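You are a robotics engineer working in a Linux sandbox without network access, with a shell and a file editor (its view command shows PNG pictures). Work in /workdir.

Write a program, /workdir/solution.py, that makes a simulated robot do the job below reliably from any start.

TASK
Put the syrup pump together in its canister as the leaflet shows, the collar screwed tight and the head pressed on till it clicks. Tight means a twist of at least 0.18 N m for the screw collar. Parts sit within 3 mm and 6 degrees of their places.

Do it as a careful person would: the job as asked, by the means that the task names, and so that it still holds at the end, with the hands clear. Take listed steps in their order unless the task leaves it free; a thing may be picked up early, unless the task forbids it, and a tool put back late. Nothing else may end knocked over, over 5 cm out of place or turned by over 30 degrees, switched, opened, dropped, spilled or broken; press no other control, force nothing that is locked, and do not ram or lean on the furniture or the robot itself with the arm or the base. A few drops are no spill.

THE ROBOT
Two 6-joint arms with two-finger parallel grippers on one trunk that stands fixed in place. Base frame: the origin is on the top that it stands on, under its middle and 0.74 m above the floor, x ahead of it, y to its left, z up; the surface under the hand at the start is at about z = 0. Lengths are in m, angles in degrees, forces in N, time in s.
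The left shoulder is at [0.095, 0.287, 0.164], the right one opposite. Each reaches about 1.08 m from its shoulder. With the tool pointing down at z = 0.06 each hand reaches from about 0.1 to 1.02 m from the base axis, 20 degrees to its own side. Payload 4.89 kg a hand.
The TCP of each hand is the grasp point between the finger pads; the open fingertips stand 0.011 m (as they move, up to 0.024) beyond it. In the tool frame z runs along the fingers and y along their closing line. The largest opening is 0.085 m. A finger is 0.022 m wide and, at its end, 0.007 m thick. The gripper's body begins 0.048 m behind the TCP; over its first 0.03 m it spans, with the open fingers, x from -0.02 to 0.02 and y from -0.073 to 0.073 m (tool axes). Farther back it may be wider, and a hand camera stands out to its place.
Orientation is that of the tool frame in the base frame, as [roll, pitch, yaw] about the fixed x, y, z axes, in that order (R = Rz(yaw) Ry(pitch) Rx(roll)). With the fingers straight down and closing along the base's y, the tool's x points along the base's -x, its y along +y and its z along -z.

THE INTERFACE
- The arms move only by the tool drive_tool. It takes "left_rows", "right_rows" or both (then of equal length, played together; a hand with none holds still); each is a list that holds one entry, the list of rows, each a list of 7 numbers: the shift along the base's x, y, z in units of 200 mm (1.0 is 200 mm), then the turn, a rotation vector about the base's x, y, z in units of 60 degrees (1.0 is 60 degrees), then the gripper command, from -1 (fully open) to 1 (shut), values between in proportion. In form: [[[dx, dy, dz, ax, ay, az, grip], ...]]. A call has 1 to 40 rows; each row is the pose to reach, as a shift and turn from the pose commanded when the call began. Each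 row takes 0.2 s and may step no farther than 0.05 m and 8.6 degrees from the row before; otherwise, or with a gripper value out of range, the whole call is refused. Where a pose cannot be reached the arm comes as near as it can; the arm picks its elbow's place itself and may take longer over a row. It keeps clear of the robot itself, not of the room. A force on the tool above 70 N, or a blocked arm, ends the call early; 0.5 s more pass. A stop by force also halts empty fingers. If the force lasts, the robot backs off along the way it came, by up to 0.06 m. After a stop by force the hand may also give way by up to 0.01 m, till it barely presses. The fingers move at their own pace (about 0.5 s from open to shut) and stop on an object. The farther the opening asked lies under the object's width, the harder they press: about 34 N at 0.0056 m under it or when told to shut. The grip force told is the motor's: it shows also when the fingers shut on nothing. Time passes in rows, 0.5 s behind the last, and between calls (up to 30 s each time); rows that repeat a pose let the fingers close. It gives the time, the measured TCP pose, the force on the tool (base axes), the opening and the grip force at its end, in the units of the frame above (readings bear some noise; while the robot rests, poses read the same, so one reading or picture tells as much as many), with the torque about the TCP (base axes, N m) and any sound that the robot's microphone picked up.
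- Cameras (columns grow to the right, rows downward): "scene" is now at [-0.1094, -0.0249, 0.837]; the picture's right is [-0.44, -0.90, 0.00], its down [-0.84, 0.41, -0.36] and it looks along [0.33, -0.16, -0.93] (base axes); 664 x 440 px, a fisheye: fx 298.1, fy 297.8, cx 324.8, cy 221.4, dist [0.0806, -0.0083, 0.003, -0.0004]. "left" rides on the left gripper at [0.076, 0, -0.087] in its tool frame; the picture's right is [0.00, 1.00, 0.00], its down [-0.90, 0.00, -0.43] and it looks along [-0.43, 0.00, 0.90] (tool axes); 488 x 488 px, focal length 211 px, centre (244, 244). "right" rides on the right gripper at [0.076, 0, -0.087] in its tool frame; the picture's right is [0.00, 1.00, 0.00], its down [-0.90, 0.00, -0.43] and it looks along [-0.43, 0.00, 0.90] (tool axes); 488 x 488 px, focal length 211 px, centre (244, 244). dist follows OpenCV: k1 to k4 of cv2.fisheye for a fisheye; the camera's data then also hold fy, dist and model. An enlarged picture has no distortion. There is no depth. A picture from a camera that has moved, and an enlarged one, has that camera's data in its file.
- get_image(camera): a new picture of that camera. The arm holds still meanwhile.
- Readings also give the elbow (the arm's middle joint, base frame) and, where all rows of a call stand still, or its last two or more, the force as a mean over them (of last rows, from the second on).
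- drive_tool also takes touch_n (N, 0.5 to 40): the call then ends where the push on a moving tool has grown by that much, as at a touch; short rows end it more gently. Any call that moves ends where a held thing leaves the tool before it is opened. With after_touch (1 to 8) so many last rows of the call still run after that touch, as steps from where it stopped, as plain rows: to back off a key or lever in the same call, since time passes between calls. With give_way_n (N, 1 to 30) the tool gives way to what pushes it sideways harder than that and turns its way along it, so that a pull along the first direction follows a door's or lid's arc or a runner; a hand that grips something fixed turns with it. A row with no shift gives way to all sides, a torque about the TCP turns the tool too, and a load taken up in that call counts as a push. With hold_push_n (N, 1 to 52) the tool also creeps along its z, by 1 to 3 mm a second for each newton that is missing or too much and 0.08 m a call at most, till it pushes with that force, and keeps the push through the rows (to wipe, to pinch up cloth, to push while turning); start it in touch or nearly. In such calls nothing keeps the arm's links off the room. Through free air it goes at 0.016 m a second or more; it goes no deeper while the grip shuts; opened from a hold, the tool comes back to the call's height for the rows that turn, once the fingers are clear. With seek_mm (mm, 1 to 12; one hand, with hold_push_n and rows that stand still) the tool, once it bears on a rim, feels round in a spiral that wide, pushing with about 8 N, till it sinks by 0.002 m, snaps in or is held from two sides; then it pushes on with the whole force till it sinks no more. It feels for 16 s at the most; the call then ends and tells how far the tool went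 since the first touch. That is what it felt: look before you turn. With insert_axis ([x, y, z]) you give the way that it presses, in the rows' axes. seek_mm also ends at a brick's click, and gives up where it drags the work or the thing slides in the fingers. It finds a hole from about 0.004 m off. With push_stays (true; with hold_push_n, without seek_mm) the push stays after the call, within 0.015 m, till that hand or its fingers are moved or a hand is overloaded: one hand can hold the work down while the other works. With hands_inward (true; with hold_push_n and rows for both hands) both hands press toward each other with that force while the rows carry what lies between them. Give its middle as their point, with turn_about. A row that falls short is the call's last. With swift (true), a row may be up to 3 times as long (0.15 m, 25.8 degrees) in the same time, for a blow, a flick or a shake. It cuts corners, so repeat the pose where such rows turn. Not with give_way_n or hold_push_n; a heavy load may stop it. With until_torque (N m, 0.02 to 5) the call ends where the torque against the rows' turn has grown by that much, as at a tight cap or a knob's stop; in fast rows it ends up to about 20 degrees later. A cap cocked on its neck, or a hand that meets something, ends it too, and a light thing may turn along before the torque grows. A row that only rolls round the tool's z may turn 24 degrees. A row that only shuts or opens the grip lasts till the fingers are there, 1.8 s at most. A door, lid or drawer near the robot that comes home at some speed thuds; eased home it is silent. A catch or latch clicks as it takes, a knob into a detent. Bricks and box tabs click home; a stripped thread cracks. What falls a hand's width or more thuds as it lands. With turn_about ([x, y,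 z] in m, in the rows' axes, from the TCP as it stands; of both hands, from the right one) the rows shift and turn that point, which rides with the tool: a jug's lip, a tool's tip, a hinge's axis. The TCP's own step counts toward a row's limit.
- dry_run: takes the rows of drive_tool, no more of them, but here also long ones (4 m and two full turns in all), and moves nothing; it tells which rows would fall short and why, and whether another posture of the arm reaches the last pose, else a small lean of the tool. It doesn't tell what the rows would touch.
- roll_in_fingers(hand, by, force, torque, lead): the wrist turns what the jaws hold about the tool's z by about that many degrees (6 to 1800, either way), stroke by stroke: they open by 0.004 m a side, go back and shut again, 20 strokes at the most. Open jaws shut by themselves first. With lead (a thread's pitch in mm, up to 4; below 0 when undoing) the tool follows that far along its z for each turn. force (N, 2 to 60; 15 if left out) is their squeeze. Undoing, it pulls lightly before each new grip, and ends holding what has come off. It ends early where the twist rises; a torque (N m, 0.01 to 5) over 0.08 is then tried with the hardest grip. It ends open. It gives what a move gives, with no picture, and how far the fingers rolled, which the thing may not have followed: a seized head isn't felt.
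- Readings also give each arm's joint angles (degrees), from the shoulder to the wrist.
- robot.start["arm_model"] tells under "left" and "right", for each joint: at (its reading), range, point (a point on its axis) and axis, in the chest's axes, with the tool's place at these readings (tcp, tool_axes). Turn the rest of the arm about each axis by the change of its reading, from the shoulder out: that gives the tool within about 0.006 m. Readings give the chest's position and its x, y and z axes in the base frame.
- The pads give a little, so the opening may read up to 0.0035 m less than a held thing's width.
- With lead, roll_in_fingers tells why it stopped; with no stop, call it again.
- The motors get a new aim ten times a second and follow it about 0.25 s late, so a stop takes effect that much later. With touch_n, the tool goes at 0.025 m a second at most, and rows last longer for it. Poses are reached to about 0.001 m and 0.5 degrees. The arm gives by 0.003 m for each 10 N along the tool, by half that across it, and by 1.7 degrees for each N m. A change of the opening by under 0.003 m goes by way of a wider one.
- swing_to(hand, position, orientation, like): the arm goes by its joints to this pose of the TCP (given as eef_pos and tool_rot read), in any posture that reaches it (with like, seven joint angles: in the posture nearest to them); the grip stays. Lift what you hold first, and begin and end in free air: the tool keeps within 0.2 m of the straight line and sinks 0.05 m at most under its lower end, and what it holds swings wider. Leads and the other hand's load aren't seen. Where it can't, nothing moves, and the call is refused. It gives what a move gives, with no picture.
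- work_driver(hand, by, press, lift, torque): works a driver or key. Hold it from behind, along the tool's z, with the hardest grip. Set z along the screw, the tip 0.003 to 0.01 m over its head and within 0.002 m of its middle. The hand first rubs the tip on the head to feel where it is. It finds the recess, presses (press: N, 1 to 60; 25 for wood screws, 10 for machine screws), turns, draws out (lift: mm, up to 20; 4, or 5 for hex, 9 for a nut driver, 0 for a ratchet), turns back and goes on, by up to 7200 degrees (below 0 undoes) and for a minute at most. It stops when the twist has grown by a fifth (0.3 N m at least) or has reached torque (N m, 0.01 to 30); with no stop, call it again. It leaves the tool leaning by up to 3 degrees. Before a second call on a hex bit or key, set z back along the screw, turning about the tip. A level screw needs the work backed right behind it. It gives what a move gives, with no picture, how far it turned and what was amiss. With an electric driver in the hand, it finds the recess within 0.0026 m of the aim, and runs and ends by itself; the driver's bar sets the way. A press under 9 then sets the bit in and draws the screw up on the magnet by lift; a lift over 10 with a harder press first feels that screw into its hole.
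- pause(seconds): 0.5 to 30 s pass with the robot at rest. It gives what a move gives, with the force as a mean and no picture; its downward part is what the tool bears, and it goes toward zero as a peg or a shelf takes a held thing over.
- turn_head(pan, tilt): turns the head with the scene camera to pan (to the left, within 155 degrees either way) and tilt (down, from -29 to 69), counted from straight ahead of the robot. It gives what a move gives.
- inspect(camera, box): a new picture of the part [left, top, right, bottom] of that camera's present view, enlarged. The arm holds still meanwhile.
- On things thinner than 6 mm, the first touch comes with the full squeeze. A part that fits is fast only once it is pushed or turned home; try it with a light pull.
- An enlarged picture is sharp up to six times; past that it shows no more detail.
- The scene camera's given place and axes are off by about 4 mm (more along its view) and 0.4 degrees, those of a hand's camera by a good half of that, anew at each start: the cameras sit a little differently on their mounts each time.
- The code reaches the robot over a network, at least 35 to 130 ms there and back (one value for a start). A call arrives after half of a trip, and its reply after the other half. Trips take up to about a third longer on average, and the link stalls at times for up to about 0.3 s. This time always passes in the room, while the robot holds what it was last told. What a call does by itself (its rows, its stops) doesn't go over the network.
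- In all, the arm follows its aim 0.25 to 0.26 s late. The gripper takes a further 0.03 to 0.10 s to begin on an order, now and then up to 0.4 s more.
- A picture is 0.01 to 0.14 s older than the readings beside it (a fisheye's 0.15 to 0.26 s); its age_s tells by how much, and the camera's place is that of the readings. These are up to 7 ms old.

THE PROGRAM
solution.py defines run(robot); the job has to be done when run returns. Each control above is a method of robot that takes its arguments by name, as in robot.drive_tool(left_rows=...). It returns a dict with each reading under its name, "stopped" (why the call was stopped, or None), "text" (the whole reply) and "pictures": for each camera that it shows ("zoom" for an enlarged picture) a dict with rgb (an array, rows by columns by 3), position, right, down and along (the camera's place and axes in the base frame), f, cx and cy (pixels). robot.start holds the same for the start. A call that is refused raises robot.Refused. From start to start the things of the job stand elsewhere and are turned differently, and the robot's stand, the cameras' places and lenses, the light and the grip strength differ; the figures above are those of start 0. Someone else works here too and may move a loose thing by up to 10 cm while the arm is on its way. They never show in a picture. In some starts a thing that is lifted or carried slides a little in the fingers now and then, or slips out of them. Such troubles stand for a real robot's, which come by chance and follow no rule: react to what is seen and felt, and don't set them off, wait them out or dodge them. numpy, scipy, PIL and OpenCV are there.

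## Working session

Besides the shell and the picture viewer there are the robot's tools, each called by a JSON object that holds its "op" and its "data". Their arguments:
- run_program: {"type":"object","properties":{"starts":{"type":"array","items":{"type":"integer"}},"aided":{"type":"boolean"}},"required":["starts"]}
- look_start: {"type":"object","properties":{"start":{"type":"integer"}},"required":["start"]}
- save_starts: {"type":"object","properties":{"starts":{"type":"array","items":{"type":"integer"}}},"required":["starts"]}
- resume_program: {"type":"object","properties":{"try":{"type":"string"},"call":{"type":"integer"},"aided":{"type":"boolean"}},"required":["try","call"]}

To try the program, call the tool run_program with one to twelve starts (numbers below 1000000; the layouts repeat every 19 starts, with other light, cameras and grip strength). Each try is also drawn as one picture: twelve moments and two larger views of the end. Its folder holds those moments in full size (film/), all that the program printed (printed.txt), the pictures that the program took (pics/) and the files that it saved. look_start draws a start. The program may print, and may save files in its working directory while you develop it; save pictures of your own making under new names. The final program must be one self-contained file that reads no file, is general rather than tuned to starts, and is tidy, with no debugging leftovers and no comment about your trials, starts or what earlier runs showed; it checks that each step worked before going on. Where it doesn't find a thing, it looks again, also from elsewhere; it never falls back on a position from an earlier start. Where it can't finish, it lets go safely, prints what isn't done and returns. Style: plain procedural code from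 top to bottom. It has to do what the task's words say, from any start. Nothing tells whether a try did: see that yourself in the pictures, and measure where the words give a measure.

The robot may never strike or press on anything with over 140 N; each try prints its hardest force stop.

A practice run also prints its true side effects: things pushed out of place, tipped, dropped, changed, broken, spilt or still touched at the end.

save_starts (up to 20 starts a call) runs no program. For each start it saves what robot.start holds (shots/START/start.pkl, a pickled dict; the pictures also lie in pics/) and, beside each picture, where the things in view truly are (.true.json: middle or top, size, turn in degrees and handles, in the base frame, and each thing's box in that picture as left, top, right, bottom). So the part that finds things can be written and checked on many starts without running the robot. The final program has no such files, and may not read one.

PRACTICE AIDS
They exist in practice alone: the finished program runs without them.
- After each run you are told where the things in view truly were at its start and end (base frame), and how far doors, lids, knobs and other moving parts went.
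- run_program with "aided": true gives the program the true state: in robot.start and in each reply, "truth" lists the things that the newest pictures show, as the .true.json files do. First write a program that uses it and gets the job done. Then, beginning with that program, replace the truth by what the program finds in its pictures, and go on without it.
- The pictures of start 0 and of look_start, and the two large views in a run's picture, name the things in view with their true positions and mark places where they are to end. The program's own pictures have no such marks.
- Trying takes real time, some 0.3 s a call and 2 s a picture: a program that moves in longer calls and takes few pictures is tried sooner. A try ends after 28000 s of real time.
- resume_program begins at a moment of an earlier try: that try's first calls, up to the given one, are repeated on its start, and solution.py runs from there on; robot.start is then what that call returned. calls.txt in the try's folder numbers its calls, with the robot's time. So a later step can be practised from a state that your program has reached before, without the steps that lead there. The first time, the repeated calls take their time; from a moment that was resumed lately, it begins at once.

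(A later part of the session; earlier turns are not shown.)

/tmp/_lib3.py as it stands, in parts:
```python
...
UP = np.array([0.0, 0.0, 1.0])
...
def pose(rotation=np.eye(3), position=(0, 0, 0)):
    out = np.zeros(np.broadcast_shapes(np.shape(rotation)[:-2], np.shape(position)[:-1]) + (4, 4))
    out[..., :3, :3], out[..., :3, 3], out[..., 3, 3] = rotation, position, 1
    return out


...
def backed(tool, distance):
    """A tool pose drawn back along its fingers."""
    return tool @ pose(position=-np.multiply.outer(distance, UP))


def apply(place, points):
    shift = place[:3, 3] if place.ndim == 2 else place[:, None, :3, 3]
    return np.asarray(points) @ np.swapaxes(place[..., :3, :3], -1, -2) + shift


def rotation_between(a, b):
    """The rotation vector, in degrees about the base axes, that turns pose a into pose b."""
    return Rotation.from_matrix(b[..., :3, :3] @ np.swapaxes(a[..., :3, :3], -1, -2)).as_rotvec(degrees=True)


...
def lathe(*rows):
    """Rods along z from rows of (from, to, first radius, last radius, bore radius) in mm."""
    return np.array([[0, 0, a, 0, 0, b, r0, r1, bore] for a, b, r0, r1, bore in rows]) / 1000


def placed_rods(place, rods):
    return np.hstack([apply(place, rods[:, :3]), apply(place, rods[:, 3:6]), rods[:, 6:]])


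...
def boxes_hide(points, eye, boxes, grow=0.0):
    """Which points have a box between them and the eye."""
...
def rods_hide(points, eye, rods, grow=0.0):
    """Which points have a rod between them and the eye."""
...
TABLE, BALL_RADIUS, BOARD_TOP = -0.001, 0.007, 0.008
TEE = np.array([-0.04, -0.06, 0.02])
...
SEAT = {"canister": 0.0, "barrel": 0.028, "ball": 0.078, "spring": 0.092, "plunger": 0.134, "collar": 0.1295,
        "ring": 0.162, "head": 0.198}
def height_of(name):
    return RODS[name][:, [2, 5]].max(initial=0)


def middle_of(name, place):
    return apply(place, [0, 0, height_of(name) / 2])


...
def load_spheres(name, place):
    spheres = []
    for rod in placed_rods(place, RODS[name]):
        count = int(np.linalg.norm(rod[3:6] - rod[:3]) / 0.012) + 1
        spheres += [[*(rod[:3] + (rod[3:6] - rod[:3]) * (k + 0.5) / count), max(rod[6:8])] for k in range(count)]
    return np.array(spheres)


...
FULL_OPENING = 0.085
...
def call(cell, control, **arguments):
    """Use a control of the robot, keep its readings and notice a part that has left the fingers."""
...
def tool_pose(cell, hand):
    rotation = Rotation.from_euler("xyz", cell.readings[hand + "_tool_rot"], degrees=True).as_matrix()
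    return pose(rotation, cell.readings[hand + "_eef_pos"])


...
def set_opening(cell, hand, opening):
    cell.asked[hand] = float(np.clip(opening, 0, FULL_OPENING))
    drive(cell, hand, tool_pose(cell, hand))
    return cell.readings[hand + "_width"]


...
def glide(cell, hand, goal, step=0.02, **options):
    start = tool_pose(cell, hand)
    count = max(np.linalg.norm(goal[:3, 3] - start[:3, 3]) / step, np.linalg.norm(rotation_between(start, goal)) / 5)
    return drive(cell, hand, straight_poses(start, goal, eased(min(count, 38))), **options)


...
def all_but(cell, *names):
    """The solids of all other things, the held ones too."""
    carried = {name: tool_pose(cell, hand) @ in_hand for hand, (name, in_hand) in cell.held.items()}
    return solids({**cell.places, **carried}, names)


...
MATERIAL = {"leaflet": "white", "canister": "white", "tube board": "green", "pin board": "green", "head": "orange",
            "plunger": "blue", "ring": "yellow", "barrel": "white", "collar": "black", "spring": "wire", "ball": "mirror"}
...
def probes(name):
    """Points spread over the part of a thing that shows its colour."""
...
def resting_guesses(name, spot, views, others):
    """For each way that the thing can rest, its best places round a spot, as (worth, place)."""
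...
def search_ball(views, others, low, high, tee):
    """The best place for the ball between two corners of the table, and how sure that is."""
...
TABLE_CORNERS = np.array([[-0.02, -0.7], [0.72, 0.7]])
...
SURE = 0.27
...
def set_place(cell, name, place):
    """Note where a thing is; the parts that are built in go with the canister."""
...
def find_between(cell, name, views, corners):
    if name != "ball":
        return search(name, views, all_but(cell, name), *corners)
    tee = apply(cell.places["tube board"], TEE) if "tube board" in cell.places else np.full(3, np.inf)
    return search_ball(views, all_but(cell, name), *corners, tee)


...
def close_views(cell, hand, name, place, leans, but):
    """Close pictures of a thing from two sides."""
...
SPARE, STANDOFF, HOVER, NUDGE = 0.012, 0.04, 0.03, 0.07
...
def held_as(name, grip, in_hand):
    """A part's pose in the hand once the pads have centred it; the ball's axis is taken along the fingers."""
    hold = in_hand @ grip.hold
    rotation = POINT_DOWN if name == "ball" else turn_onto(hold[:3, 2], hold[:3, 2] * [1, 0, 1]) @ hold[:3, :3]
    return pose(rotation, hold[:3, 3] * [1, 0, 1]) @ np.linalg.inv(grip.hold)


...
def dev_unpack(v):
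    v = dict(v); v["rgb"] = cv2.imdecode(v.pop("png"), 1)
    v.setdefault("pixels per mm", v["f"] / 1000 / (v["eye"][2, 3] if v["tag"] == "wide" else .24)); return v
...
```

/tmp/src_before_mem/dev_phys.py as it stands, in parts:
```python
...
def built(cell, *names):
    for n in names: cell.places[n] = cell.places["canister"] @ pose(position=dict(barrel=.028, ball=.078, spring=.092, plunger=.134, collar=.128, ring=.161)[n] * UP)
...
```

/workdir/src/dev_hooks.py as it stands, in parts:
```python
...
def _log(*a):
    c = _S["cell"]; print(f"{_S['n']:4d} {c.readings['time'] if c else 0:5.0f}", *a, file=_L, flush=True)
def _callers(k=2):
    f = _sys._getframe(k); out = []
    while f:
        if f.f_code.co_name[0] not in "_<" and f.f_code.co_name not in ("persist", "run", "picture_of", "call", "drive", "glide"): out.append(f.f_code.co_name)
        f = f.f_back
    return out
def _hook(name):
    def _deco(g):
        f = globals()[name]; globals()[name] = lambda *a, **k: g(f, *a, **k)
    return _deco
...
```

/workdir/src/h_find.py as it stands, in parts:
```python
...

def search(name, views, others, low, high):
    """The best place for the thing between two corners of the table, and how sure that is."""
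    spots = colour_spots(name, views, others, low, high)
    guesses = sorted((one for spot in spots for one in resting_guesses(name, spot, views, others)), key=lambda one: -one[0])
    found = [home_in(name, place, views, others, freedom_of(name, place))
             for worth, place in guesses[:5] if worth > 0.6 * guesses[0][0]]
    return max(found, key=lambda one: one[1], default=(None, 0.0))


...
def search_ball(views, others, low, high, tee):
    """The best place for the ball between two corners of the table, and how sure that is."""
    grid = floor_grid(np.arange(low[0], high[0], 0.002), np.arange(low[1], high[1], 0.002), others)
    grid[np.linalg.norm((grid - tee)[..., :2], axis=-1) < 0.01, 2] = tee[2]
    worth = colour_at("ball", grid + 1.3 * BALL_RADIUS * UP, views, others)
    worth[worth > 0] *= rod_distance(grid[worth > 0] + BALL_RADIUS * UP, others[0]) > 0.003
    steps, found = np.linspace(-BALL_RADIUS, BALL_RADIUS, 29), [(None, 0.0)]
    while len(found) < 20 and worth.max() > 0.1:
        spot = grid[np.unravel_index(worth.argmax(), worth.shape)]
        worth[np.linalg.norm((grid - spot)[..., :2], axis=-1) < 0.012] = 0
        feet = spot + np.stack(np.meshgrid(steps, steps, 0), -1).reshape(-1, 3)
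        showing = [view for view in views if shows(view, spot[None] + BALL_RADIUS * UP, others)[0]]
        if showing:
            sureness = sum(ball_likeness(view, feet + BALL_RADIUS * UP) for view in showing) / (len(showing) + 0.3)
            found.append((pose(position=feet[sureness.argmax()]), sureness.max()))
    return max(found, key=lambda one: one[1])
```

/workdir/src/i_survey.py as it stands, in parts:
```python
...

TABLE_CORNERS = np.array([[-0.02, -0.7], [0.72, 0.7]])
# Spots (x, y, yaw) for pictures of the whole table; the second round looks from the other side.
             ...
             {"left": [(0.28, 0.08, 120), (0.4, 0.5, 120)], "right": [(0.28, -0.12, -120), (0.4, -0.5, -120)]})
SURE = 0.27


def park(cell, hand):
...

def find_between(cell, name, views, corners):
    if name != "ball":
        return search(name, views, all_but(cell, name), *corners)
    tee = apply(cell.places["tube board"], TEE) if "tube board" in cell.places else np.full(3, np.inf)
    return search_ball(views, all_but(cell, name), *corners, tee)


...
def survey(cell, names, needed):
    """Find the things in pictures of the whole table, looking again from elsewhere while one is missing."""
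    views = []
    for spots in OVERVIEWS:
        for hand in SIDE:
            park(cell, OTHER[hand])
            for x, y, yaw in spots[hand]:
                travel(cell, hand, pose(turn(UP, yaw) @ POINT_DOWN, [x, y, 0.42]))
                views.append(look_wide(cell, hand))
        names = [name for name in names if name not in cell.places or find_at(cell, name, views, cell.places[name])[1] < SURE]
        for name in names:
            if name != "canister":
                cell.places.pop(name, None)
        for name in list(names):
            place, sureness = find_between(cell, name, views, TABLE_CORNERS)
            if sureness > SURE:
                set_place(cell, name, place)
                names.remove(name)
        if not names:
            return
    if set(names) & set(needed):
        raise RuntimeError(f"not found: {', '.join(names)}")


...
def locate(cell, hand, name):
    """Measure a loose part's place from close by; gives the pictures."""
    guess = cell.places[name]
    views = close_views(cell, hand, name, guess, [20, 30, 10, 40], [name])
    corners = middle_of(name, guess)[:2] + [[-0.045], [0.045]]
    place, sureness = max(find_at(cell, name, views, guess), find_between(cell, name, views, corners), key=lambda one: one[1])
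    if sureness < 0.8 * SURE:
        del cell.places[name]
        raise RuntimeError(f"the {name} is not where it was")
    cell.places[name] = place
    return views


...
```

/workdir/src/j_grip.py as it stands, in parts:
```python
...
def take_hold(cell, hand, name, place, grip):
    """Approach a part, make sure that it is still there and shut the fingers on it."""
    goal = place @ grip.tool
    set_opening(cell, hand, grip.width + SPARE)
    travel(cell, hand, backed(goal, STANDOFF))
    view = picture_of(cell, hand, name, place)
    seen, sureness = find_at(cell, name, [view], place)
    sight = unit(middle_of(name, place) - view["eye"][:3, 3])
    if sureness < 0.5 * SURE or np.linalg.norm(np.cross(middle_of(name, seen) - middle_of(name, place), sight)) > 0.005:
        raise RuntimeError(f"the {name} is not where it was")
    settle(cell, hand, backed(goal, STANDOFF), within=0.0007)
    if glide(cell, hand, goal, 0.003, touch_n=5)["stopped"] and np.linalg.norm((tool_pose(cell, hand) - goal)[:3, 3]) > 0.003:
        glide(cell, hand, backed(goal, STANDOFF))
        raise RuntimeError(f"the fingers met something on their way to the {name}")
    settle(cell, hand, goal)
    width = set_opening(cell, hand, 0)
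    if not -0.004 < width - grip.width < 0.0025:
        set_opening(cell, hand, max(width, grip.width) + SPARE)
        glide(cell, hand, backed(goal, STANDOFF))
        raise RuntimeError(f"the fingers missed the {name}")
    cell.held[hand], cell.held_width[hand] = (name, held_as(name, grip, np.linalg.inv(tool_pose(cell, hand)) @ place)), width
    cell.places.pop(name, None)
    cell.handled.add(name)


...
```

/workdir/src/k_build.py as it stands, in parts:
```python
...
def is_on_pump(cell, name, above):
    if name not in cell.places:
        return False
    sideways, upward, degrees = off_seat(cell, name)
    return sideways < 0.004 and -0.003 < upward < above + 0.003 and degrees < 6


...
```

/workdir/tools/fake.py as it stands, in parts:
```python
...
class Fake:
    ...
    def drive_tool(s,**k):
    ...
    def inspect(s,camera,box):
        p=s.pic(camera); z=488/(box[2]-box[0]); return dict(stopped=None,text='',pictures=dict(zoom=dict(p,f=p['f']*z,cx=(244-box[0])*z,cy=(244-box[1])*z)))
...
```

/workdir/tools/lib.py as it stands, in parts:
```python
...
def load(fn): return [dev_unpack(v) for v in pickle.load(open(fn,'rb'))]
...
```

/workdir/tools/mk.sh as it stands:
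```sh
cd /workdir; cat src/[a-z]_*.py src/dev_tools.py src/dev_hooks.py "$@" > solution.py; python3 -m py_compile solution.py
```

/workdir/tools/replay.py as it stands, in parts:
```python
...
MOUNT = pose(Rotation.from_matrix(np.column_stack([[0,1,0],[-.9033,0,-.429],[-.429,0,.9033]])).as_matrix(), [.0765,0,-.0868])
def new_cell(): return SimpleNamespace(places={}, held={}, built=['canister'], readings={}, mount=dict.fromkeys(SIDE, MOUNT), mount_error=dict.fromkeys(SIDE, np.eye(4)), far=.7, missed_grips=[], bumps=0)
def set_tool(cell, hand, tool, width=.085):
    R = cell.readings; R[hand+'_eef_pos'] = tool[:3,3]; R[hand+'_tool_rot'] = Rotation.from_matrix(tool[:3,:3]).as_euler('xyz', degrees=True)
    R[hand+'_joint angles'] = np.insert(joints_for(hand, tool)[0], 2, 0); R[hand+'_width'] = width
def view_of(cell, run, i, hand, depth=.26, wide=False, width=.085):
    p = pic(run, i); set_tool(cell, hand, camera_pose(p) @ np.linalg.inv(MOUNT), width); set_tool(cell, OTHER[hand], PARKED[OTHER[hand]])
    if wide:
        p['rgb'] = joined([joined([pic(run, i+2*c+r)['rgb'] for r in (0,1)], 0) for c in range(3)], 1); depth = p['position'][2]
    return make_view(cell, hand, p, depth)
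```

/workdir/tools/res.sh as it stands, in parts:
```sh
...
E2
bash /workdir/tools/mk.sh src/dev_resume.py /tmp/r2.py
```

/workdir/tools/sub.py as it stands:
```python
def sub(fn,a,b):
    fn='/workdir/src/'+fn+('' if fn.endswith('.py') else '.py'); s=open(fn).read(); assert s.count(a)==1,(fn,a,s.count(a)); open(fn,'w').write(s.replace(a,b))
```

View /tmp/show.png

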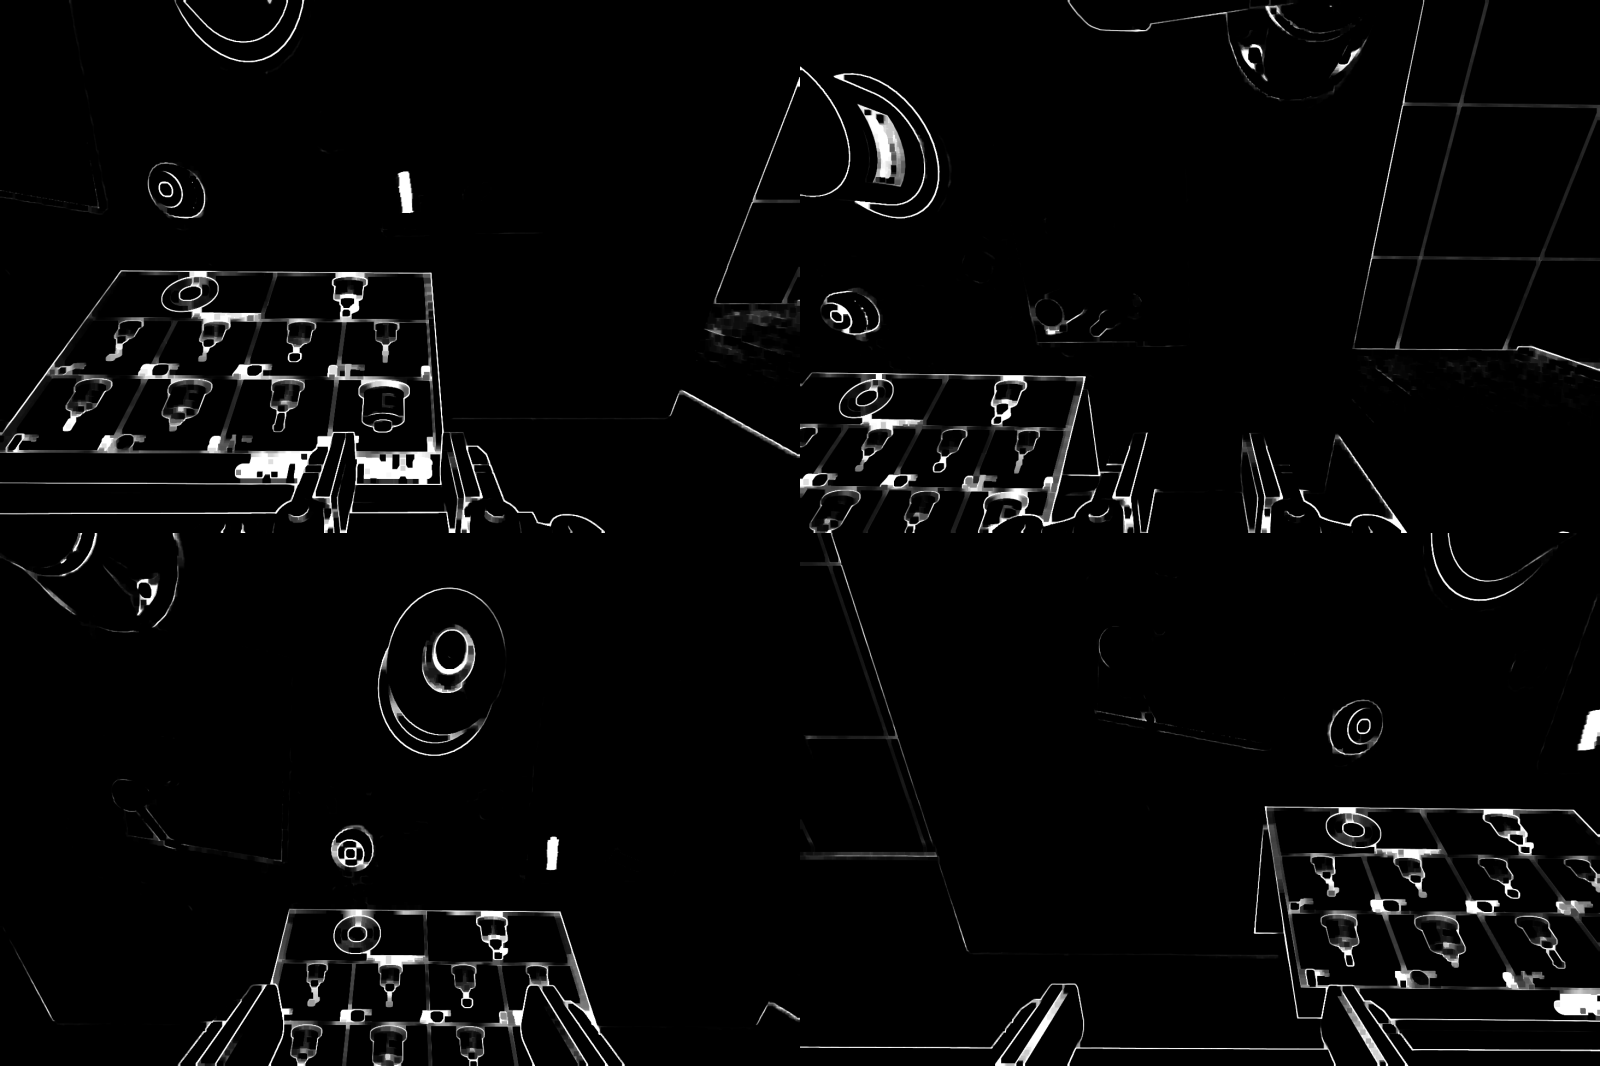

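```bash
cd /workdir && for s in 100 101 102; do echo "== $s"; grep -B16 pause runs/027_start$s/calls.txt | head -36 | awk '{printf "%s:%s%s ", $1, $2, substr($4,1,1)}'; echo; done; grep -h "slipped" runs/0{1[5-9],2[0-4]}_*/printed.txt | sort | uniq -c; ls -d runs/0{1[5-9],2[0-4]}_* | wc -l; grep -h -B1 -A1 "held thing left" runs/02[0-4]_*/log.txt | cut -c1-260 | head -30
```

```text
== 100
171:280.8i 172:280.9i 173:288.5d 174:288.5i 175:291.2d 176:291.2i 177:292.3i 178:299.3d 179:302.9d 180:302.9i 181:303.8d 182:304.6d 183:308.3d 184:309.1d 185:310.0d 186:311.8d 187:313.4p --: 222:355.5d 223:358.7d 224:358.8i 225:361.2d 226:361.2i 227:362.1i 228:368.3d 229:373.1d 230:373.2i 231:377.0d 232:377.8d 233:378.6d 234:379.3d 235:380.3d 236:382.1d 237:384.6d 238:386.2p 
== 101
175:303.2d 176:303.3i 177:304.1d 178:304.9d 179:305.6d 180:306.4d 181:307.2d 182:310.9d 183:311.7d 184:312.4d 185:313.2d 186:314.0d 187:314.7d 188:315.5d 189:316.5d 190:318.7d 191:320.2p 
== 102
174:291.2i 175:298.1d 176:302.7d 177:302.7i 178:303.6d 179:307.3d 180:308.1d 181:308.8d 182:309.6d 183:310.3d 184:311.1d 185:311.9d 186:312.8d 187:314.6d 188:317.1d 189:322.3d 190:323.9p --: 210:340.0i 211:340.0i 212:340.1i 213:340.1i 214:340.2i 215:343.2d 216:343.2i 217:343.3i 218:343.3i 219:343.4i 220:343.4i 221:343.5i 222:354.8d 223:354.8i 224:354.9i 225:361.1d 226:369.9p --: 
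      1 Trouble: the barrel slipped out of the fingers.
      1 Trouble: the collar slipped out of the fingers.
      1 Trouble: the head slipped out of the fingers.
      1 Trouble: the spring slipped out of the fingers.
36
 383   715 put_in
 384   719   ! ['travel'] ['heard: thud', 'stopped in row 20 (right hand): the held thing left the tool; the commanded pose is now the measured one']
 384   719   TROUBLE the head slipped out of the fingers ['put_in', 'travel', 'drive', 'call']
--
 278   444     shut 0.0538 20.8 [0.8, 0.4, -0.6]
 280   448   ! ['rise'] ['stopped in row 9 (right hand): the held thing left the tool; the commanded pose is now the measured one']
 280   448   TROUBLE the collar slipped out of the fingers ['pick_up', 'rise', 'glide', 'drive', 'call']
```

```bash
cd /workdir && cat > solution.py <<'E'
import numpy as np, cv2
def run(robot):
    s = robot.start
    h = "left" if s["left_gripper_force"] > 5 else "right"
    print(h, s[h+"_eef_pos"], s[h+"_tool_rot"], s[h+"_width"], s[h+"_gripper_force"], s[h+"_force"])
    ims = [robot.inspect(camera=h, box=[164, 220, 324, 380])["pictures"]["zoom"]["rgb"]]
    for k in range(6):
        r = robot.drive_tool(**{h+"_rows": [[[0, 0, .008/.2, 0, 0, 0, 1]]]})
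        print(r["time"], r[h+"_eef_pos"], r[h+"_width"], r[h+"_gripper_force"], r[h+"_force"], r["stopped"])
        if k % 2: ims.append(robot.inspect(camera=h, box=[164, 220, 324, 380])["pictures"]["zoom"]["rgb"])
    cv2.imwrite("grip.png", np.hstack(ims)[..., ::-1])
E
```

```text
(no output)
```

{"op": "resume_program", "data": {"try": "027_start100", "call": 185}}

```text
start 100: the program ran to its end; ended at 315 s after 10 calls; force stops 0; side effects: none; picture: runs/028_start100/film.png
truly, at the start (base frame, m): syrup canister middle [0.394, 0.07, 0.072], turned -7.0 degrees; pump barrel middle [0.192, 0.233, 0.017], turned 136.0 degrees; steel spring middle [0.366, 0.244, 0.029], turned 82.0 degrees; pump plunger middle [0.287, 0.271, 0.046], turned 172.0 degrees; portion ring middle [0.406, -0.127, 0.015], turned 127.0 degrees; screw collar middle [0.444, -0.278, 0.025], turned 87.0 degrees; pump head middle [0.284, -0.201, 0.023], turned 120.0 degrees; leaflet middle [0.601, 0.112, 0.133], turned -94.0 degrees; parts board middle [0.338, -0.193, 0.017], turned -87.0 degrees; parts board middle [0.31, 0.343, 0.042], turned -106.0 degrees
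truly, at the end (base frame, m): syrup canister middle [0.394, 0.07, 0.072], turned -7.0 degrees; pump barrel middle [0.394, 0.07, 0.093], turned 25.0 degrees; steel spring middle [0.365, 0.244, 0.029], turned 76.0 degrees; pump plunger middle [0.287, 0.271, 0.046], turned 172.0 degrees; portion ring middle [0.406, -0.127, 0.015], turned 127.0 degrees; screw collar middle [0.444, -0.278, 0.025], turned 87.0 degrees; pump head middle [0.284, -0.201, 0.023], turned 120.0 degrees; parts board middle [0.31, 0.343, 0.042], turned -106.0 degrees; leaflet middle [0.601, 0.112, 0.133], turned -94.0 degrees; parts board middle [0.338, -0.193, 0.017], turned -87.0 degrees
left [0.3675, 0.2388, 0.0591] [180.0, -15.4, 110.1] 0.0205 37.4 [0.6, -0.2, 0.2]
310.9 [0.3674, 0.2388, 0.067] 0.0205 38.1 [0.1, -0.6, -0.5] None
311.6 [0.3673, 0.2391, 0.0748] 0.0205 37.7 [0.0, 0.1, -0.3] None
312.5 [0.3674, 0.2388, 0.0833] 0.0195 0.0 [0.2, 0.3, -0.5] None
313.6 [0.3682, 0.2387, 0.0913] 0.0 29.4 [-0.5, 1.0, 1.3] stopped in row 1 (left hand): the held thing left the tool; the commanded pose is now the measured one
314.5 [0.3679, 0.239, 0.0995] 0.0 30.1 [0.1, 0.2, 0.8] None
315.2 [0.368, 0.2386, 0.1078] 0.0 29.9 [-0.5, -0.4, -0.2] None
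```

{"op": "resume_program", "data": {"try": "027_start101", "call": 189}}

```text
start 101: the program ran to its end; ended at 321 s after 10 calls; force stops 0; side effects: pump spring is still touched; picture: runs/029_start101/film.png
truly, at the start (base frame, m): syrup canister middle [0.316, 0.016, 0.072], turned -126.0 degrees; pump barrel middle [0.264, 0.177, 0.015], turned 172.0 degrees; steel spring middle [0.367, 0.362, 0.029], turned 33.0 degrees; pump plunger middle [0.426, 0.416, 0.046], turned -135.0 degrees; portion ring middle [0.449, -0.232, 0.015], turned 136.0 degrees; screw collar middle [0.406, -0.327, 0.025], turned -170.0 degrees; pump head middle [0.217, -0.217, 0.023], turned -98.0 degrees; leaflet middle [0.608, 0.019, 0.133], turned -92.0 degrees; parts board middle [0.328, 0.369, 0.042], turned -94.0 degrees; parts board middle [0.343, -0.235, 0.017], turned -78.0 degrees
truly, at the end (base frame, m): syrup canister middle [0.316, 0.016, 0.072], turned -126.0 degrees; pump barrel middle [0.316, 0.016, 0.093], turned -118.0 degrees; steel spring middle [0.367, 0.361, 0.073], turned 38.0 degrees; pump plunger middle [0.426, 0.416, 0.046], turned -135.0 degrees; portion ring middle [0.449, -0.232, 0.015], turned 136.0 degrees; screw collar middle [0.406, -0.327, 0.025], turned -170.0 degrees; pump head middle [0.217, -0.217, 0.023], turned -98.0 degrees; parts board middle [0.328, 0.369, 0.042], turned -94.0 degrees; leaflet middle [0.608, 0.019, 0.133], turned -92.0 degrees
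left [0.3671, 0.3608, 0.0602] [179.7, 0.1, -70.1] 0.0208 43.0 [0.6, -0.4, 0.1]
317.3 [0.3666, 0.3613, 0.0692] 0.02 0.7 [0.0, 0.3, -0.1] None
318.0 [0.3669, 0.3602, 0.0754] 0.02 42.7 [-0.1, -0.9, -0.3] None
318.9 [0.3663, 0.3603, 0.0829] 0.02 42.6 [-0.2, 0.4, -1.8] None
319.6 [0.3673, 0.3605, 0.091] 0.02 42.6 [0.1, 0.5, -0.6] None
320.4 [0.3673, 0.3604, 0.0991] 0.02 42.8 [0.0, 0.5, -0.4] None
321.2 [0.3672, 0.3605, 0.1068] 0.02 42.5 [0.3, 0.1, -0.9] None
```

```bash
cd /workdir && cp -r src old/src_ctx6a && cat tools/sub.py src/dev_drop.py && cat > /tmp/e.py <<'E'
exec(open('tools/sub.py').read())
sub('h_find','''    guesses = sorted((one for spot in spots for one in resting_guesses(name, spot, views, others)), key=lambda one: -one[0])
''','''    guesses = [(worth, place) for spot in spots for worth, place in resting_guesses(name, spot, views, others)
               if not is_covered(name, place, others)]
    guesses.sort(key=lambda one: -one[0])
''')
sub('h_find','''def search(name, views''','''def is_covered(name, place, others):
    """Whether a thing at this place would reach well under the leaflet or into a board."""
    return boxes_hide(apply(place, probes(name)), place[:3, 3] + UP, others[1]).mean() > 0.3


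def search(name, views''')
sub('i_survey','''def find_between(cell, name, views, corners):
    if name != "ball":
        return search(name, views, all_but(cell, name), *corners)
    tee = apply(cell.places["tube board"], TEE) if "tube board" in cell.places else np.full(3, np.inf)
    return search_ball(views, all_but(cell, name), *corners, tee)
''','''def find_between(cell, name, views, corners, ruled_out=()):
    rods, boxes = all_but(cell, name)
    others = (np.vstack([rods] + [placed_rods(pose(position=spot), BLIND_SPOT) for spot in ruled_out]), boxes)
    if name != "ball":
        return search(name, views, others, *corners)
    tee = apply(cell.places["tube board"], TEE) if "tube board" in cell.places else np.full(3, np.inf)
    return search_ball(views, others, *corners, tee)
''')
sub('i_survey','SURE = 0.27\n','SURE = 0.27\nBLIND_SPOT = lathe((-20, 20, 25, 25, 0))\n')
sub('i_survey','find_between(cell, name, views, TABLE_CORNERS)','find_between(cell, name, views, TABLE_CORNERS, cell.ruled_out[name])')
sub('i_survey','''    """Measure a loose part's place from close by; gives the pictures."""
    guess = cell.places[name]
    views = close_views(cell, hand, name, guess, [20, 30, 10, 40], [name])
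''','''    """Measure a loose part's place from close by; where that fails, the next survey looks for it elsewhere."""
    guess = cell.places.pop(name)
    cell.ruled_out[name].append(middle_of(name, guess))
    views = close_views(cell, hand, name, guess, [20, 30, 10, 40], [name])
''')
sub('i_survey','''        del cell.places[name]
        raise RuntimeError(f"the {name} is not where it was")
    cell.places[name] = place
    return views
''','''        raise RuntimeError(f"the {name} is not where it was")
    cell.places[name] = place
    cell.ruled_out[name].clear()
''')
sub('j_grip','''    if name not in cell.places:
        raise RuntimeError(f"the {name} was not found")
''','''    if name not in cell.places:
        cell.ruled_out[name].clear()
        raise RuntimeError(f"the {name} was not found")
''')
sub('k_build','''missed_grips=[],
''','''missed_grips=[],
                           ruled_out={name: [] for name in MATERIAL},
''')
E
python /tmp/e.py && cat > /tmp/t2.py <<'E'
exec(open('/workdir/tools/replay.py').read())
run='027_start102'; cell=pickle.load(open('/tmp/cell102.pkl','rb'))
for idx in ([224,231,240,247],[437,444,453,460]):
    V=[view_of(cell,run,i,h,wide=True,width=.032 if h=='left' else .085) for i,h in zip(idx,['left','left','right','right'])]
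    for name in ['spring','collar','head','ring','plunger']:
        p,s=find_between(cell,name,V,TABLE_CORNERS); print(name,round(s,2),middle_of(name,p)*1000,p[:3,2]*90,end=' | ')
        p,s=find_between(cell,name,V,TABLE_CORNERS,[middle_of(name,p)]); print(round(s,2),p is not None and middle_of(name,p)*1000)
    for name in ['barrel','ball']:
        p,s=find_between(cell,name,V,TABLE_CORNERS); print(name,round(s,2),p is not None and middle_of(name,p)*1000)
E
python /tmp/t2.py
```

```text
def sub(fn,a,b):
    fn='/workdir/src/'+fn+('' if fn.endswith('.py') else '.py'); s=open(fn).read(); assert s.count(a)==1,(fn,a,s.count(a)); open(fn,'w').write(s.replace(a,b))

import os as _os
_RNG = np.random.default_rng(list(_os.urandom(4)))
_TODROP = {"ball", str(_RNG.choice(["spring", "plunger", "ring"]))}
@_hook("drive")
def _(f, cell, hand, poses, **k):
    c = _callers()
    if hand in cell.held and cell.held[hand][0] in _TODROP and c[:2] == ["travel", "put_in"]:
        name = cell.held[hand][0]; _TODROP.discard(name)
        n = int(_RNG.integers(1, max(len(poses) - 3, 2))); start = tool_pose(cell, hand); poses = poses[:n + 2]
        rows = np.column_stack([(poses[:, :3, 3] - start[:3, 3]) / 0.2, rotation_between(start, poses) / 60, np.ones(len(poses))])
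        rows[n:, 6] = 1 - 2 * (cell.held_width[hand] + .008) / FULL_OPENING
        _log("  TESTDROP", name, poses[n - 1, :3, 3] * 1000, "step", (poses[n, :3, 3] - poses[n - 1, :3, 3]) * 1000)
        call(cell, "drive_tool", **{hand + "_rows": [rows.tolist()]})
        return f(cell, hand, tool_pose(cell, hand))
    return f(cell, hand, poses, **k)
spring 0.34 [381.6 108.5  15.2] [88.9 13.9  2.2] | 0.09 [ 109.9 -364.    18.9]
collar 0.63 [ 379.1 -172.3   15.6] [-0.1  0.7 90. ] | 0.27 [ 378.8 -165.6   12. ]
head 0.78 [ 306.7 -454.5   21.6] [-1.3  0.8 90. ] | 0.73 [ 306.7 -453.7   23.5]
ring 0.87 [315.5  18.1   6.2] [ 0.4 -0.2 90. ] | 0.0 [315.5  18.5   6. ]
plunger 0.69 [383.1 190.   45.3] [-0.1  0.1 90. ] | 0.0 False
barrel 0.19 [227.5 -95.6  53.5]
ball 0.24 [260.  123.5  26. ]
spring 0.34 [381.9 108.   14.2] [89.  13.  -1.3] | 0.1 [ 111.4 -364.9   19.3]
collar 0.59 [ 379.  -172.7   15.2] [ 0.1  1.1 90. ] | 0.43 [ 123.5 -375.8   15.7]
head 0.78 [ 306.6 -454.9   20.3] [-1.   1.7 90. ] | 0.74 [ 306.9 -454.7   20.3]
ring 0.8 [315.4  18.1   5.6] [ 1.  -0.7 90. ] | 0.0 [315.1  18.5   6. ]
plunger 0.63 [383.2 190.1  44.8] [ 0.  0. 90.] | 0.0 False
barrel 0.21 [ 478.1 -203.1   59.5]
ball 0.27 [261. 124.  26.]
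```

```bash
cd /workdir && cat > /tmp/e.py <<'E'
exec(open('tools/sub.py').read())
sub('h_find','''    """Whether a thing at this place would reach well under the leaflet or into a board."""
    return boxes_hide(apply(place, probes(name)), place[:3, 3] + UP, others[1]).mean() > 0.3
''','''    """Whether a thing at this place would reach well into or under something else."""
    points, above = apply(place, probes(name)), place[:3, 3] + 2 * UP
    return np.mean(rods_hide(points, above, others[0]) | boxes_hide(points, above, others[1])) > 0.3
''')
sub('i_survey','''    cell.places[name] = place
    cell.ruled_out[name].clear()
''','''    cell.ruled_out[name].pop()
    cell.places[name] = place
''')
sub('j_grip','''        glide(cell, hand, backed(goal, STANDOFF))
        raise RuntimeError(f"the fingers missed the {name}")
    cell.held[hand], cell.held_width[hand] = (name, held_as(name, grip, np.linalg.inv(tool_pose(cell, hand)) @ place)), width
    cell.places.pop(name, None)
''','''        glide(cell, hand, backed(goal, STANDOFF))
        if width < 0.003:
            cell.ruled_out[name].append(middle_of(name, place))
        raise RuntimeError(f"the fingers missed the {name}")
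    cell.held[hand], cell.held_width[hand] = (name, held_as(name, grip, np.linalg.inv(tool_pose(cell, hand)) @ place)), width
''')
sub('j_grip','''    width = set_opening(cell, hand, 0)
    if not''','''    width = set_opening(cell, hand, 0)
    cell.places.pop(name, None)
    if not''')
E
python /tmp/e.py; cat tools/all.sh; nproc; ls runs/*/views.pkl | wc -l
cat > tools/resurv.py <<'E'
# all recorded surveys: true find and best false find (true one masked)
exec(open('/workdir/tools/lib.py').read())
for fn in sys.argv[1:]:
    P=pickle.load(open(fn,'rb')); W=[p for p in P if p['tag'].startswith('survey') and 'truth' in p]
    groups=[]
    for p in W:
        if groups and p['n']-groups[-1][-1]['n']<14: groups[-1].append(p)
        else: groups.append([p])
    for g in groups[1:4]:
        V=[dev_unpack(p) for p in g[:4]]; p=g[min(3,len(g)-1)]; T=p['truth']
        cell=SimpleNamespace(places={},held={},built=p['built']); out=[]
        for name in MATERIAL:
            if name in cell.built[1:] and name!='ball' or name in [h[0] for h in p['held'].values()]: continue
            q,s=find_between(cell,name,V,TABLE_CORNERS)
            if name in cell.built[1:]: out.append(f"noball {s:.2f}"); continue
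            e=np.linalg.norm((apply(q,[.029*(name=='head'),0,height_of(name)/2])-T[name]['centre'])[:2])*1000 if name in T and q is not None else -1
            f=find_between(cell,name,V,TABLE_CORNERS,load_spheres(name,q)[:,:3])[1] if name in SEAT and q is not None and name!='canister' else 0
            if s>SURE: set_place(cell,name,q)
            out.append(f"{name.split()[0]} {s:.2f} {e:.0f} {f:.2f}")
        print(fn.split('/')[-2],p['n'],'|',' | '.join(out),flush=True)
E
(ls runs/0{19,2[0-6]}_*/views.pkl | OMP_NUM_THREADS=1 OPENBLAS_NUM_THREADS=1 timeout 560 xargs -P $(nproc) -n 1 python tools/resurv.py > /tmp/resurv.txt 2>/tmp/resurv.err); wc -l /tmp/resurv.txt; tail -3 /tmp/resurv.err; head -2 /tmp/resurv.txt
```

```text
export OMP_NUM_THREADS=1 OPENBLAS_NUM_THREADS=1; (python3 $1 0 1 2 3 4 5 6 7 8 9 > /tmp/o1 2>&1 &  python3 $1 10 11 12 13 14 15 16 17 18 > /tmp/o2 2>&1; wait); cat /tmp/o1 /tmp/o2
2
63
24 /tmp/resurv.txt
019_start0 85 | leaflet 0.48 6 0.00 | canister 0.47 1 0.00 | tube 0.58 1 0.00 | pin 0.60 1 0.00 | head 0.63 1 0.16 | plunger 0.53 1 0.10 | ring 0.43 1 0.12 | barrel 0.51 1 0.33 | collar 0.44 1 0.16 | spring 0.41 1 0.10 | ball 0.43 2 0.15
019_start1 85 | leaflet 0.51 7 0.00 | canister 0.66 1 0.00 | tube 0.60 0 0.00 | pin 0.58 1 0.00 | head 0.84 1 0.14 | plunger 0.71 1 0.03 | ring 0.76 1 0.00 | barrel 0.46 0 0.11 | collar 0.66 1 0.11 | spring 0.57 1 0.13 | ball 0.54 0 0.16
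```

```bash
cd /workdir && cat > tools/ressum.py <<'E'
import collections,numpy as np
D=collections.defaultdict(list)
for l in open('/tmp/resurv.txt'):
    h,*r=l.split('|')
    for x in r:
        x=x.split(); D[x[0]].append((*map(float,x[1:]),h.strip()))
for k,v in D.items():
    if k=='noball': print(k,sorted(v)[::-1][:5]); continue
    print(k,len(v),'low',[(a,d) for a,b,c,d in sorted(v)[:3]],'err',[(b,d) for a,b,c,d in v if b>(9 if k=='leaflet' else 4)][:4],'false',[(c,d) for a,b,c,d in sorted(v,key=lambda t:-t[2])[:3]])
E
python tools/ressum.py; cut -d' ' -f1 /tmp/resurv.txt | sort -u | tr '\n' ' '
```

```text
leaflet 24 low [(0.44, '019_start11 139'), (0.47, '020_start12 85'), (0.48, '019_start0 85')] err [] false [(0.0, '019_start0 85'), (0.0, '019_start1 85'), (0.0, '019_start11 86')]
canister 24 low [(0.44, '024_start10 357'), (0.45, '021_start5 455'), (0.47, '019_start0 85')] err [] false [(0.0, '019_start0 85'), (0.0, '019_start1 85'), (0.0, '019_start11 86')]
tube 24 low [(0.58, '019_start0 85'), (0.6, '019_start1 85'), (0.6, '020_start12 85')] err [] false [(0.0, '019_start0 85'), (0.0, '019_start1 85'), (0.0, '019_start11 86')]
pin 24 low [(0.51, '021_start5 86'), (0.53, '024_start10 85'), (0.54, '021_start6 89')] err [] false [(0.0, '019_start0 85'), (0.0, '019_start1 85'), (0.0, '019_start11 86')]
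head 24 low [(0.63, '019_start0 85'), (0.65, '020_start3 84'), (0.67, '019_start15 85')] err [] false [(0.25, '020_start12 85'), (0.25, '021_start7 87'), (0.17, '021_start4 86')]
plunger 20 low [(0.53, '024_start13 87'), (0.53, '019_start0 85'), (0.58, '024_start10 85')] err [] false [(0.1, '019_start0 85'), (0.03, '019_start1 85'), (0.03, '019_start11 86')]
ring 22 low [(0.43, '019_start0 85'), (0.47, '024_start10 85'), (0.57, '021_start5 86')] err [] false [(0.17, '021_start2 128'), (0.17, '021_start2 250'), (0.12, '019_start0 85')]
barrel 17 low [(0.41, '021_start7 87'), (0.46, '019_start1 85'), (0.5, '019_start15 85')] err [] false [(0.33, '019_start0 85'), (0.32, '020_start12 85'), (0.32, '020_start3 84')]
collar 21 low [(0.44, '021_start2 128'), (0.44, '019_start0 85'), (0.45, '021_start2 250')] err [] false [(0.21, '020_start3 84'), (0.21, '021_start7 87'), (0.16, '019_start0 85')]
spring 20 low [(0.4, '019_start15 85'), (0.41, '019_start0 85'), (0.42, '021_start6 209')] err [] false [(0.15, '021_start4 86'), (0.14, '020_start11 86'), (0.13, '019_start1 85')]
ball 17 low [(0.41, '021_start5 86'), (0.41, '021_start6 89'), (0.43, '024_start10 85')] err [] false [(0.27, '019_start15 85'), (0.27, '021_start6 89'), (0.24, '019_start11 86')]
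noball [(0.24, '021_start6 209'), (0.21, '019_start11 274'), (0.2, '021_start2 250'), (0.19, '020_start3 301'), (0.17, '021_start5 455')]
019_start0 019_start1 019_start11 019_start15 020_start11 020_start12 020_start3 021_start2 021_start4 021_start5 021_start6 021_start7 021_start8 024_start10 024_start13 
```

```bash
cd /workdir && cat > /tmp/t3.py <<'E'
exec(open('/workdir/tools/lib.py').read())
for run in ('019_start0','020_start12','020_start3','019_start15'):
    P=pickle.load(open(f'/workdir/runs/{run}/views.pkl','rb')); W=[k for k,p in enumerate(P) if p['tag'].startswith('survey')][4:8]
    V=[dev_unpack(P[k]) for k in W]; cell=SimpleNamespace(places=P[W[-1]+1]['places'],held={},built=['canister'])
    for name in ('barrel','ball'):
        q,s=find_between(cell,name,V,TABLE_CORNERS,load_spheres(name,cell.places[name])[:,:3]); o=all_but(cell,name)
        pts=apply(q,probes(name)); print(run,name,round(s,2),middle_of(name,q)*1000,q[:3,2]*90,np.mean(rods_hide(pts,q[:3,3]+2*UP,o[0])|boxes_hide(pts,q[:3,3]+2*UP,o[1])).round(2),cell.places['leaflet'][:2,3]*1000,cell.places['canister'][:2,3]*1000, apply(np.linalg.inv(cell.places['tube board']),q[:3,3])*1000)
E
python /tmp/t3.py
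```

```text
019_start0 barrel 0.33 [219.  699.9  17. ] [-87.5   0.   21.1] 0.0 [596.  105.7] [371.8  49.7] [-75.2 380.1   2.8]
019_start0 ball 0.15 [418.5 158.5   6. ] [ 0.  0. 90.] 0.73 [596.  105.7] [371.8  49.7] [  61.4 -161.1    0. ]
020_start12 barrel 0.32 [ 186.9 -709.9   28. ] [ 85.9  -2.  -26.6] 0.0 [613.5 -59.3] [296.1 -26.3] [-136.3 -940.6   48.4]
020_start12 ball 0.19 [432. 236.  14.] [ 0.  0. 90.] 0.0 [613.5 -59.3] [296.1 -26.3] [105.3  22.7   8. ]
020_start3 barrel 0.32 [213.6 703.1  12.9] [-87.7  -0.1  20.4] 0.0 [606.9 102.6] [399.8  22.2] [-85.6 364.5  -0.7]
020_start3 ball 0.18 [392.5 186.    6. ] [ 0.  0. 90.] 0.73 [606.9 102.6] [399.8  22.2] [  61.1 -144.7   -0. ]
019_start15 barrel 0.3 [ 304.8 -707.     7.9] [-84.9   0.   29.7] 0.0 [607.8 -28. ] [293.7 -75.4] [ 249.1 -913.   -12.7]
019_start15 ball 0.27 [183.5 282.5   6. ] [ 0.  0. 90.] 1.0 [607.8 -28. ] [293.7 -75.4] [-149.3   11.     0. ]
```

```bash
cd /workdir && cat > /tmp/e.py <<'E'
exec(open('tools/sub.py').read())
sub('i_survey','[[-0.02, -0.7], [0.72, 0.7]]','[[-0.02, -0.665], [0.72, 0.665]]')
sub('h_find','''    steps, found = np.linspace(-BALL_RADIUS, BALL_RADIUS, 29), [(None, 0.0)]
''','''    steps, found = np.linspace(-BALL_RADIUS, BALL_RADIUS, 29), []
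''')
sub('h_find','''    return max(found, key=lambda one: one[1])
''','''    return max((one for one in found if not is_covered("ball", one[0], others)), key=lambda one: one[1], default=(None, 0.0))
''')
sub('dev_resume','missed_grips=[],','missed_grips=[], ruled_out={n: [] for n in MATERIAL},')
E
python /tmp/e.py; python /tmp/t3.py 2>&1 | cut -c1-90
cat > src/dev_drop3.py <<'E'

import os as _os
_RNG = np.random.default_rng(list(_os.urandom(4)))
_TODROP = {str(n): str(_RNG.choice(["rise", "travel", "travel"])) for n in ["ball", *_RNG.choice(["barrel", "spring", "plunger", "collar", "ring", "head"], 3, replace=False)]}
@_hook("drive")
def _(f, cell, hand, poses, **k):
    c = _callers()
    if hand in cell.held and cell.held[hand][0] in _TODROP and c[1] in ("put_in", "pick_up") and c[0] == _TODROP[cell.held[hand][0]]:
        name = cell.held[hand][0]; del _TODROP[name]
        n = int(_RNG.integers(1, max(len(poses) - 2, 2))); start = tool_pose(cell, hand); poses = poses[:n + 2]
        rows = np.column_stack([(poses[:, :3, 3] - start[:3, 3]) / 0.2, rotation_between(start, poses) / 60, np.ones(len(poses))])
        rows[n:, 6] = 1 - 2 * (cell.held_width[hand] + .008) / FULL_OPENING
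        _log("  TESTDROP", name, poses[n - 1, :3, 3] * 1000, "step", (poses[n, :3, 3] - poses[n - 1, :3, 3]) * 1000)
        call(cell, "drive_tool", **{hand + "_rows": [rows.tolist()]})
        return f(cell, hand, tool_pose(cell, hand))
    return f(cell, hand, poses, **k)
E
bash tools/mk.sh src/dev_drop3.py
```

```text
019_start0 barrel 0.15 [ 203.  -672.4   15.9] [89.7 -3.4 -5.9] 0.0 [596.  105.7] [371.8  4
019_start0 ball 0.13 [451.  195.5   6. ] [ 0.  0. 90.] 0.27 [596.  105.7] [371.8  49.7] [ 
020_start12 barrel 0.34 [266.4 643.9  14.2] [89.7 -0.7  7.8] 0.0 [613.5 -59.3] [296.1 -26.
020_start12 ball 0.19 [431. 237.  14.] [ 0.  0. 90.] 0.09 [613.5 -59.3] [296.1 -26.3] [104
Traceback (most recent call last):
  File "/tmp/t3.py", line 7, in <module>
    pts=apply(q,probes(name)); print(run,name,round(s,2),middle_of(name,q)*1000,q[:3,2]*90
  File "/tmp/_lib0.py", line 50, in apply
    shift = place[:3, 3] if place.ndim == 2 else place[:, None, :3, 3]
                            ^^^^^^^^^^
AttributeError: 'NoneType' object has no attribute 'ndim'
```

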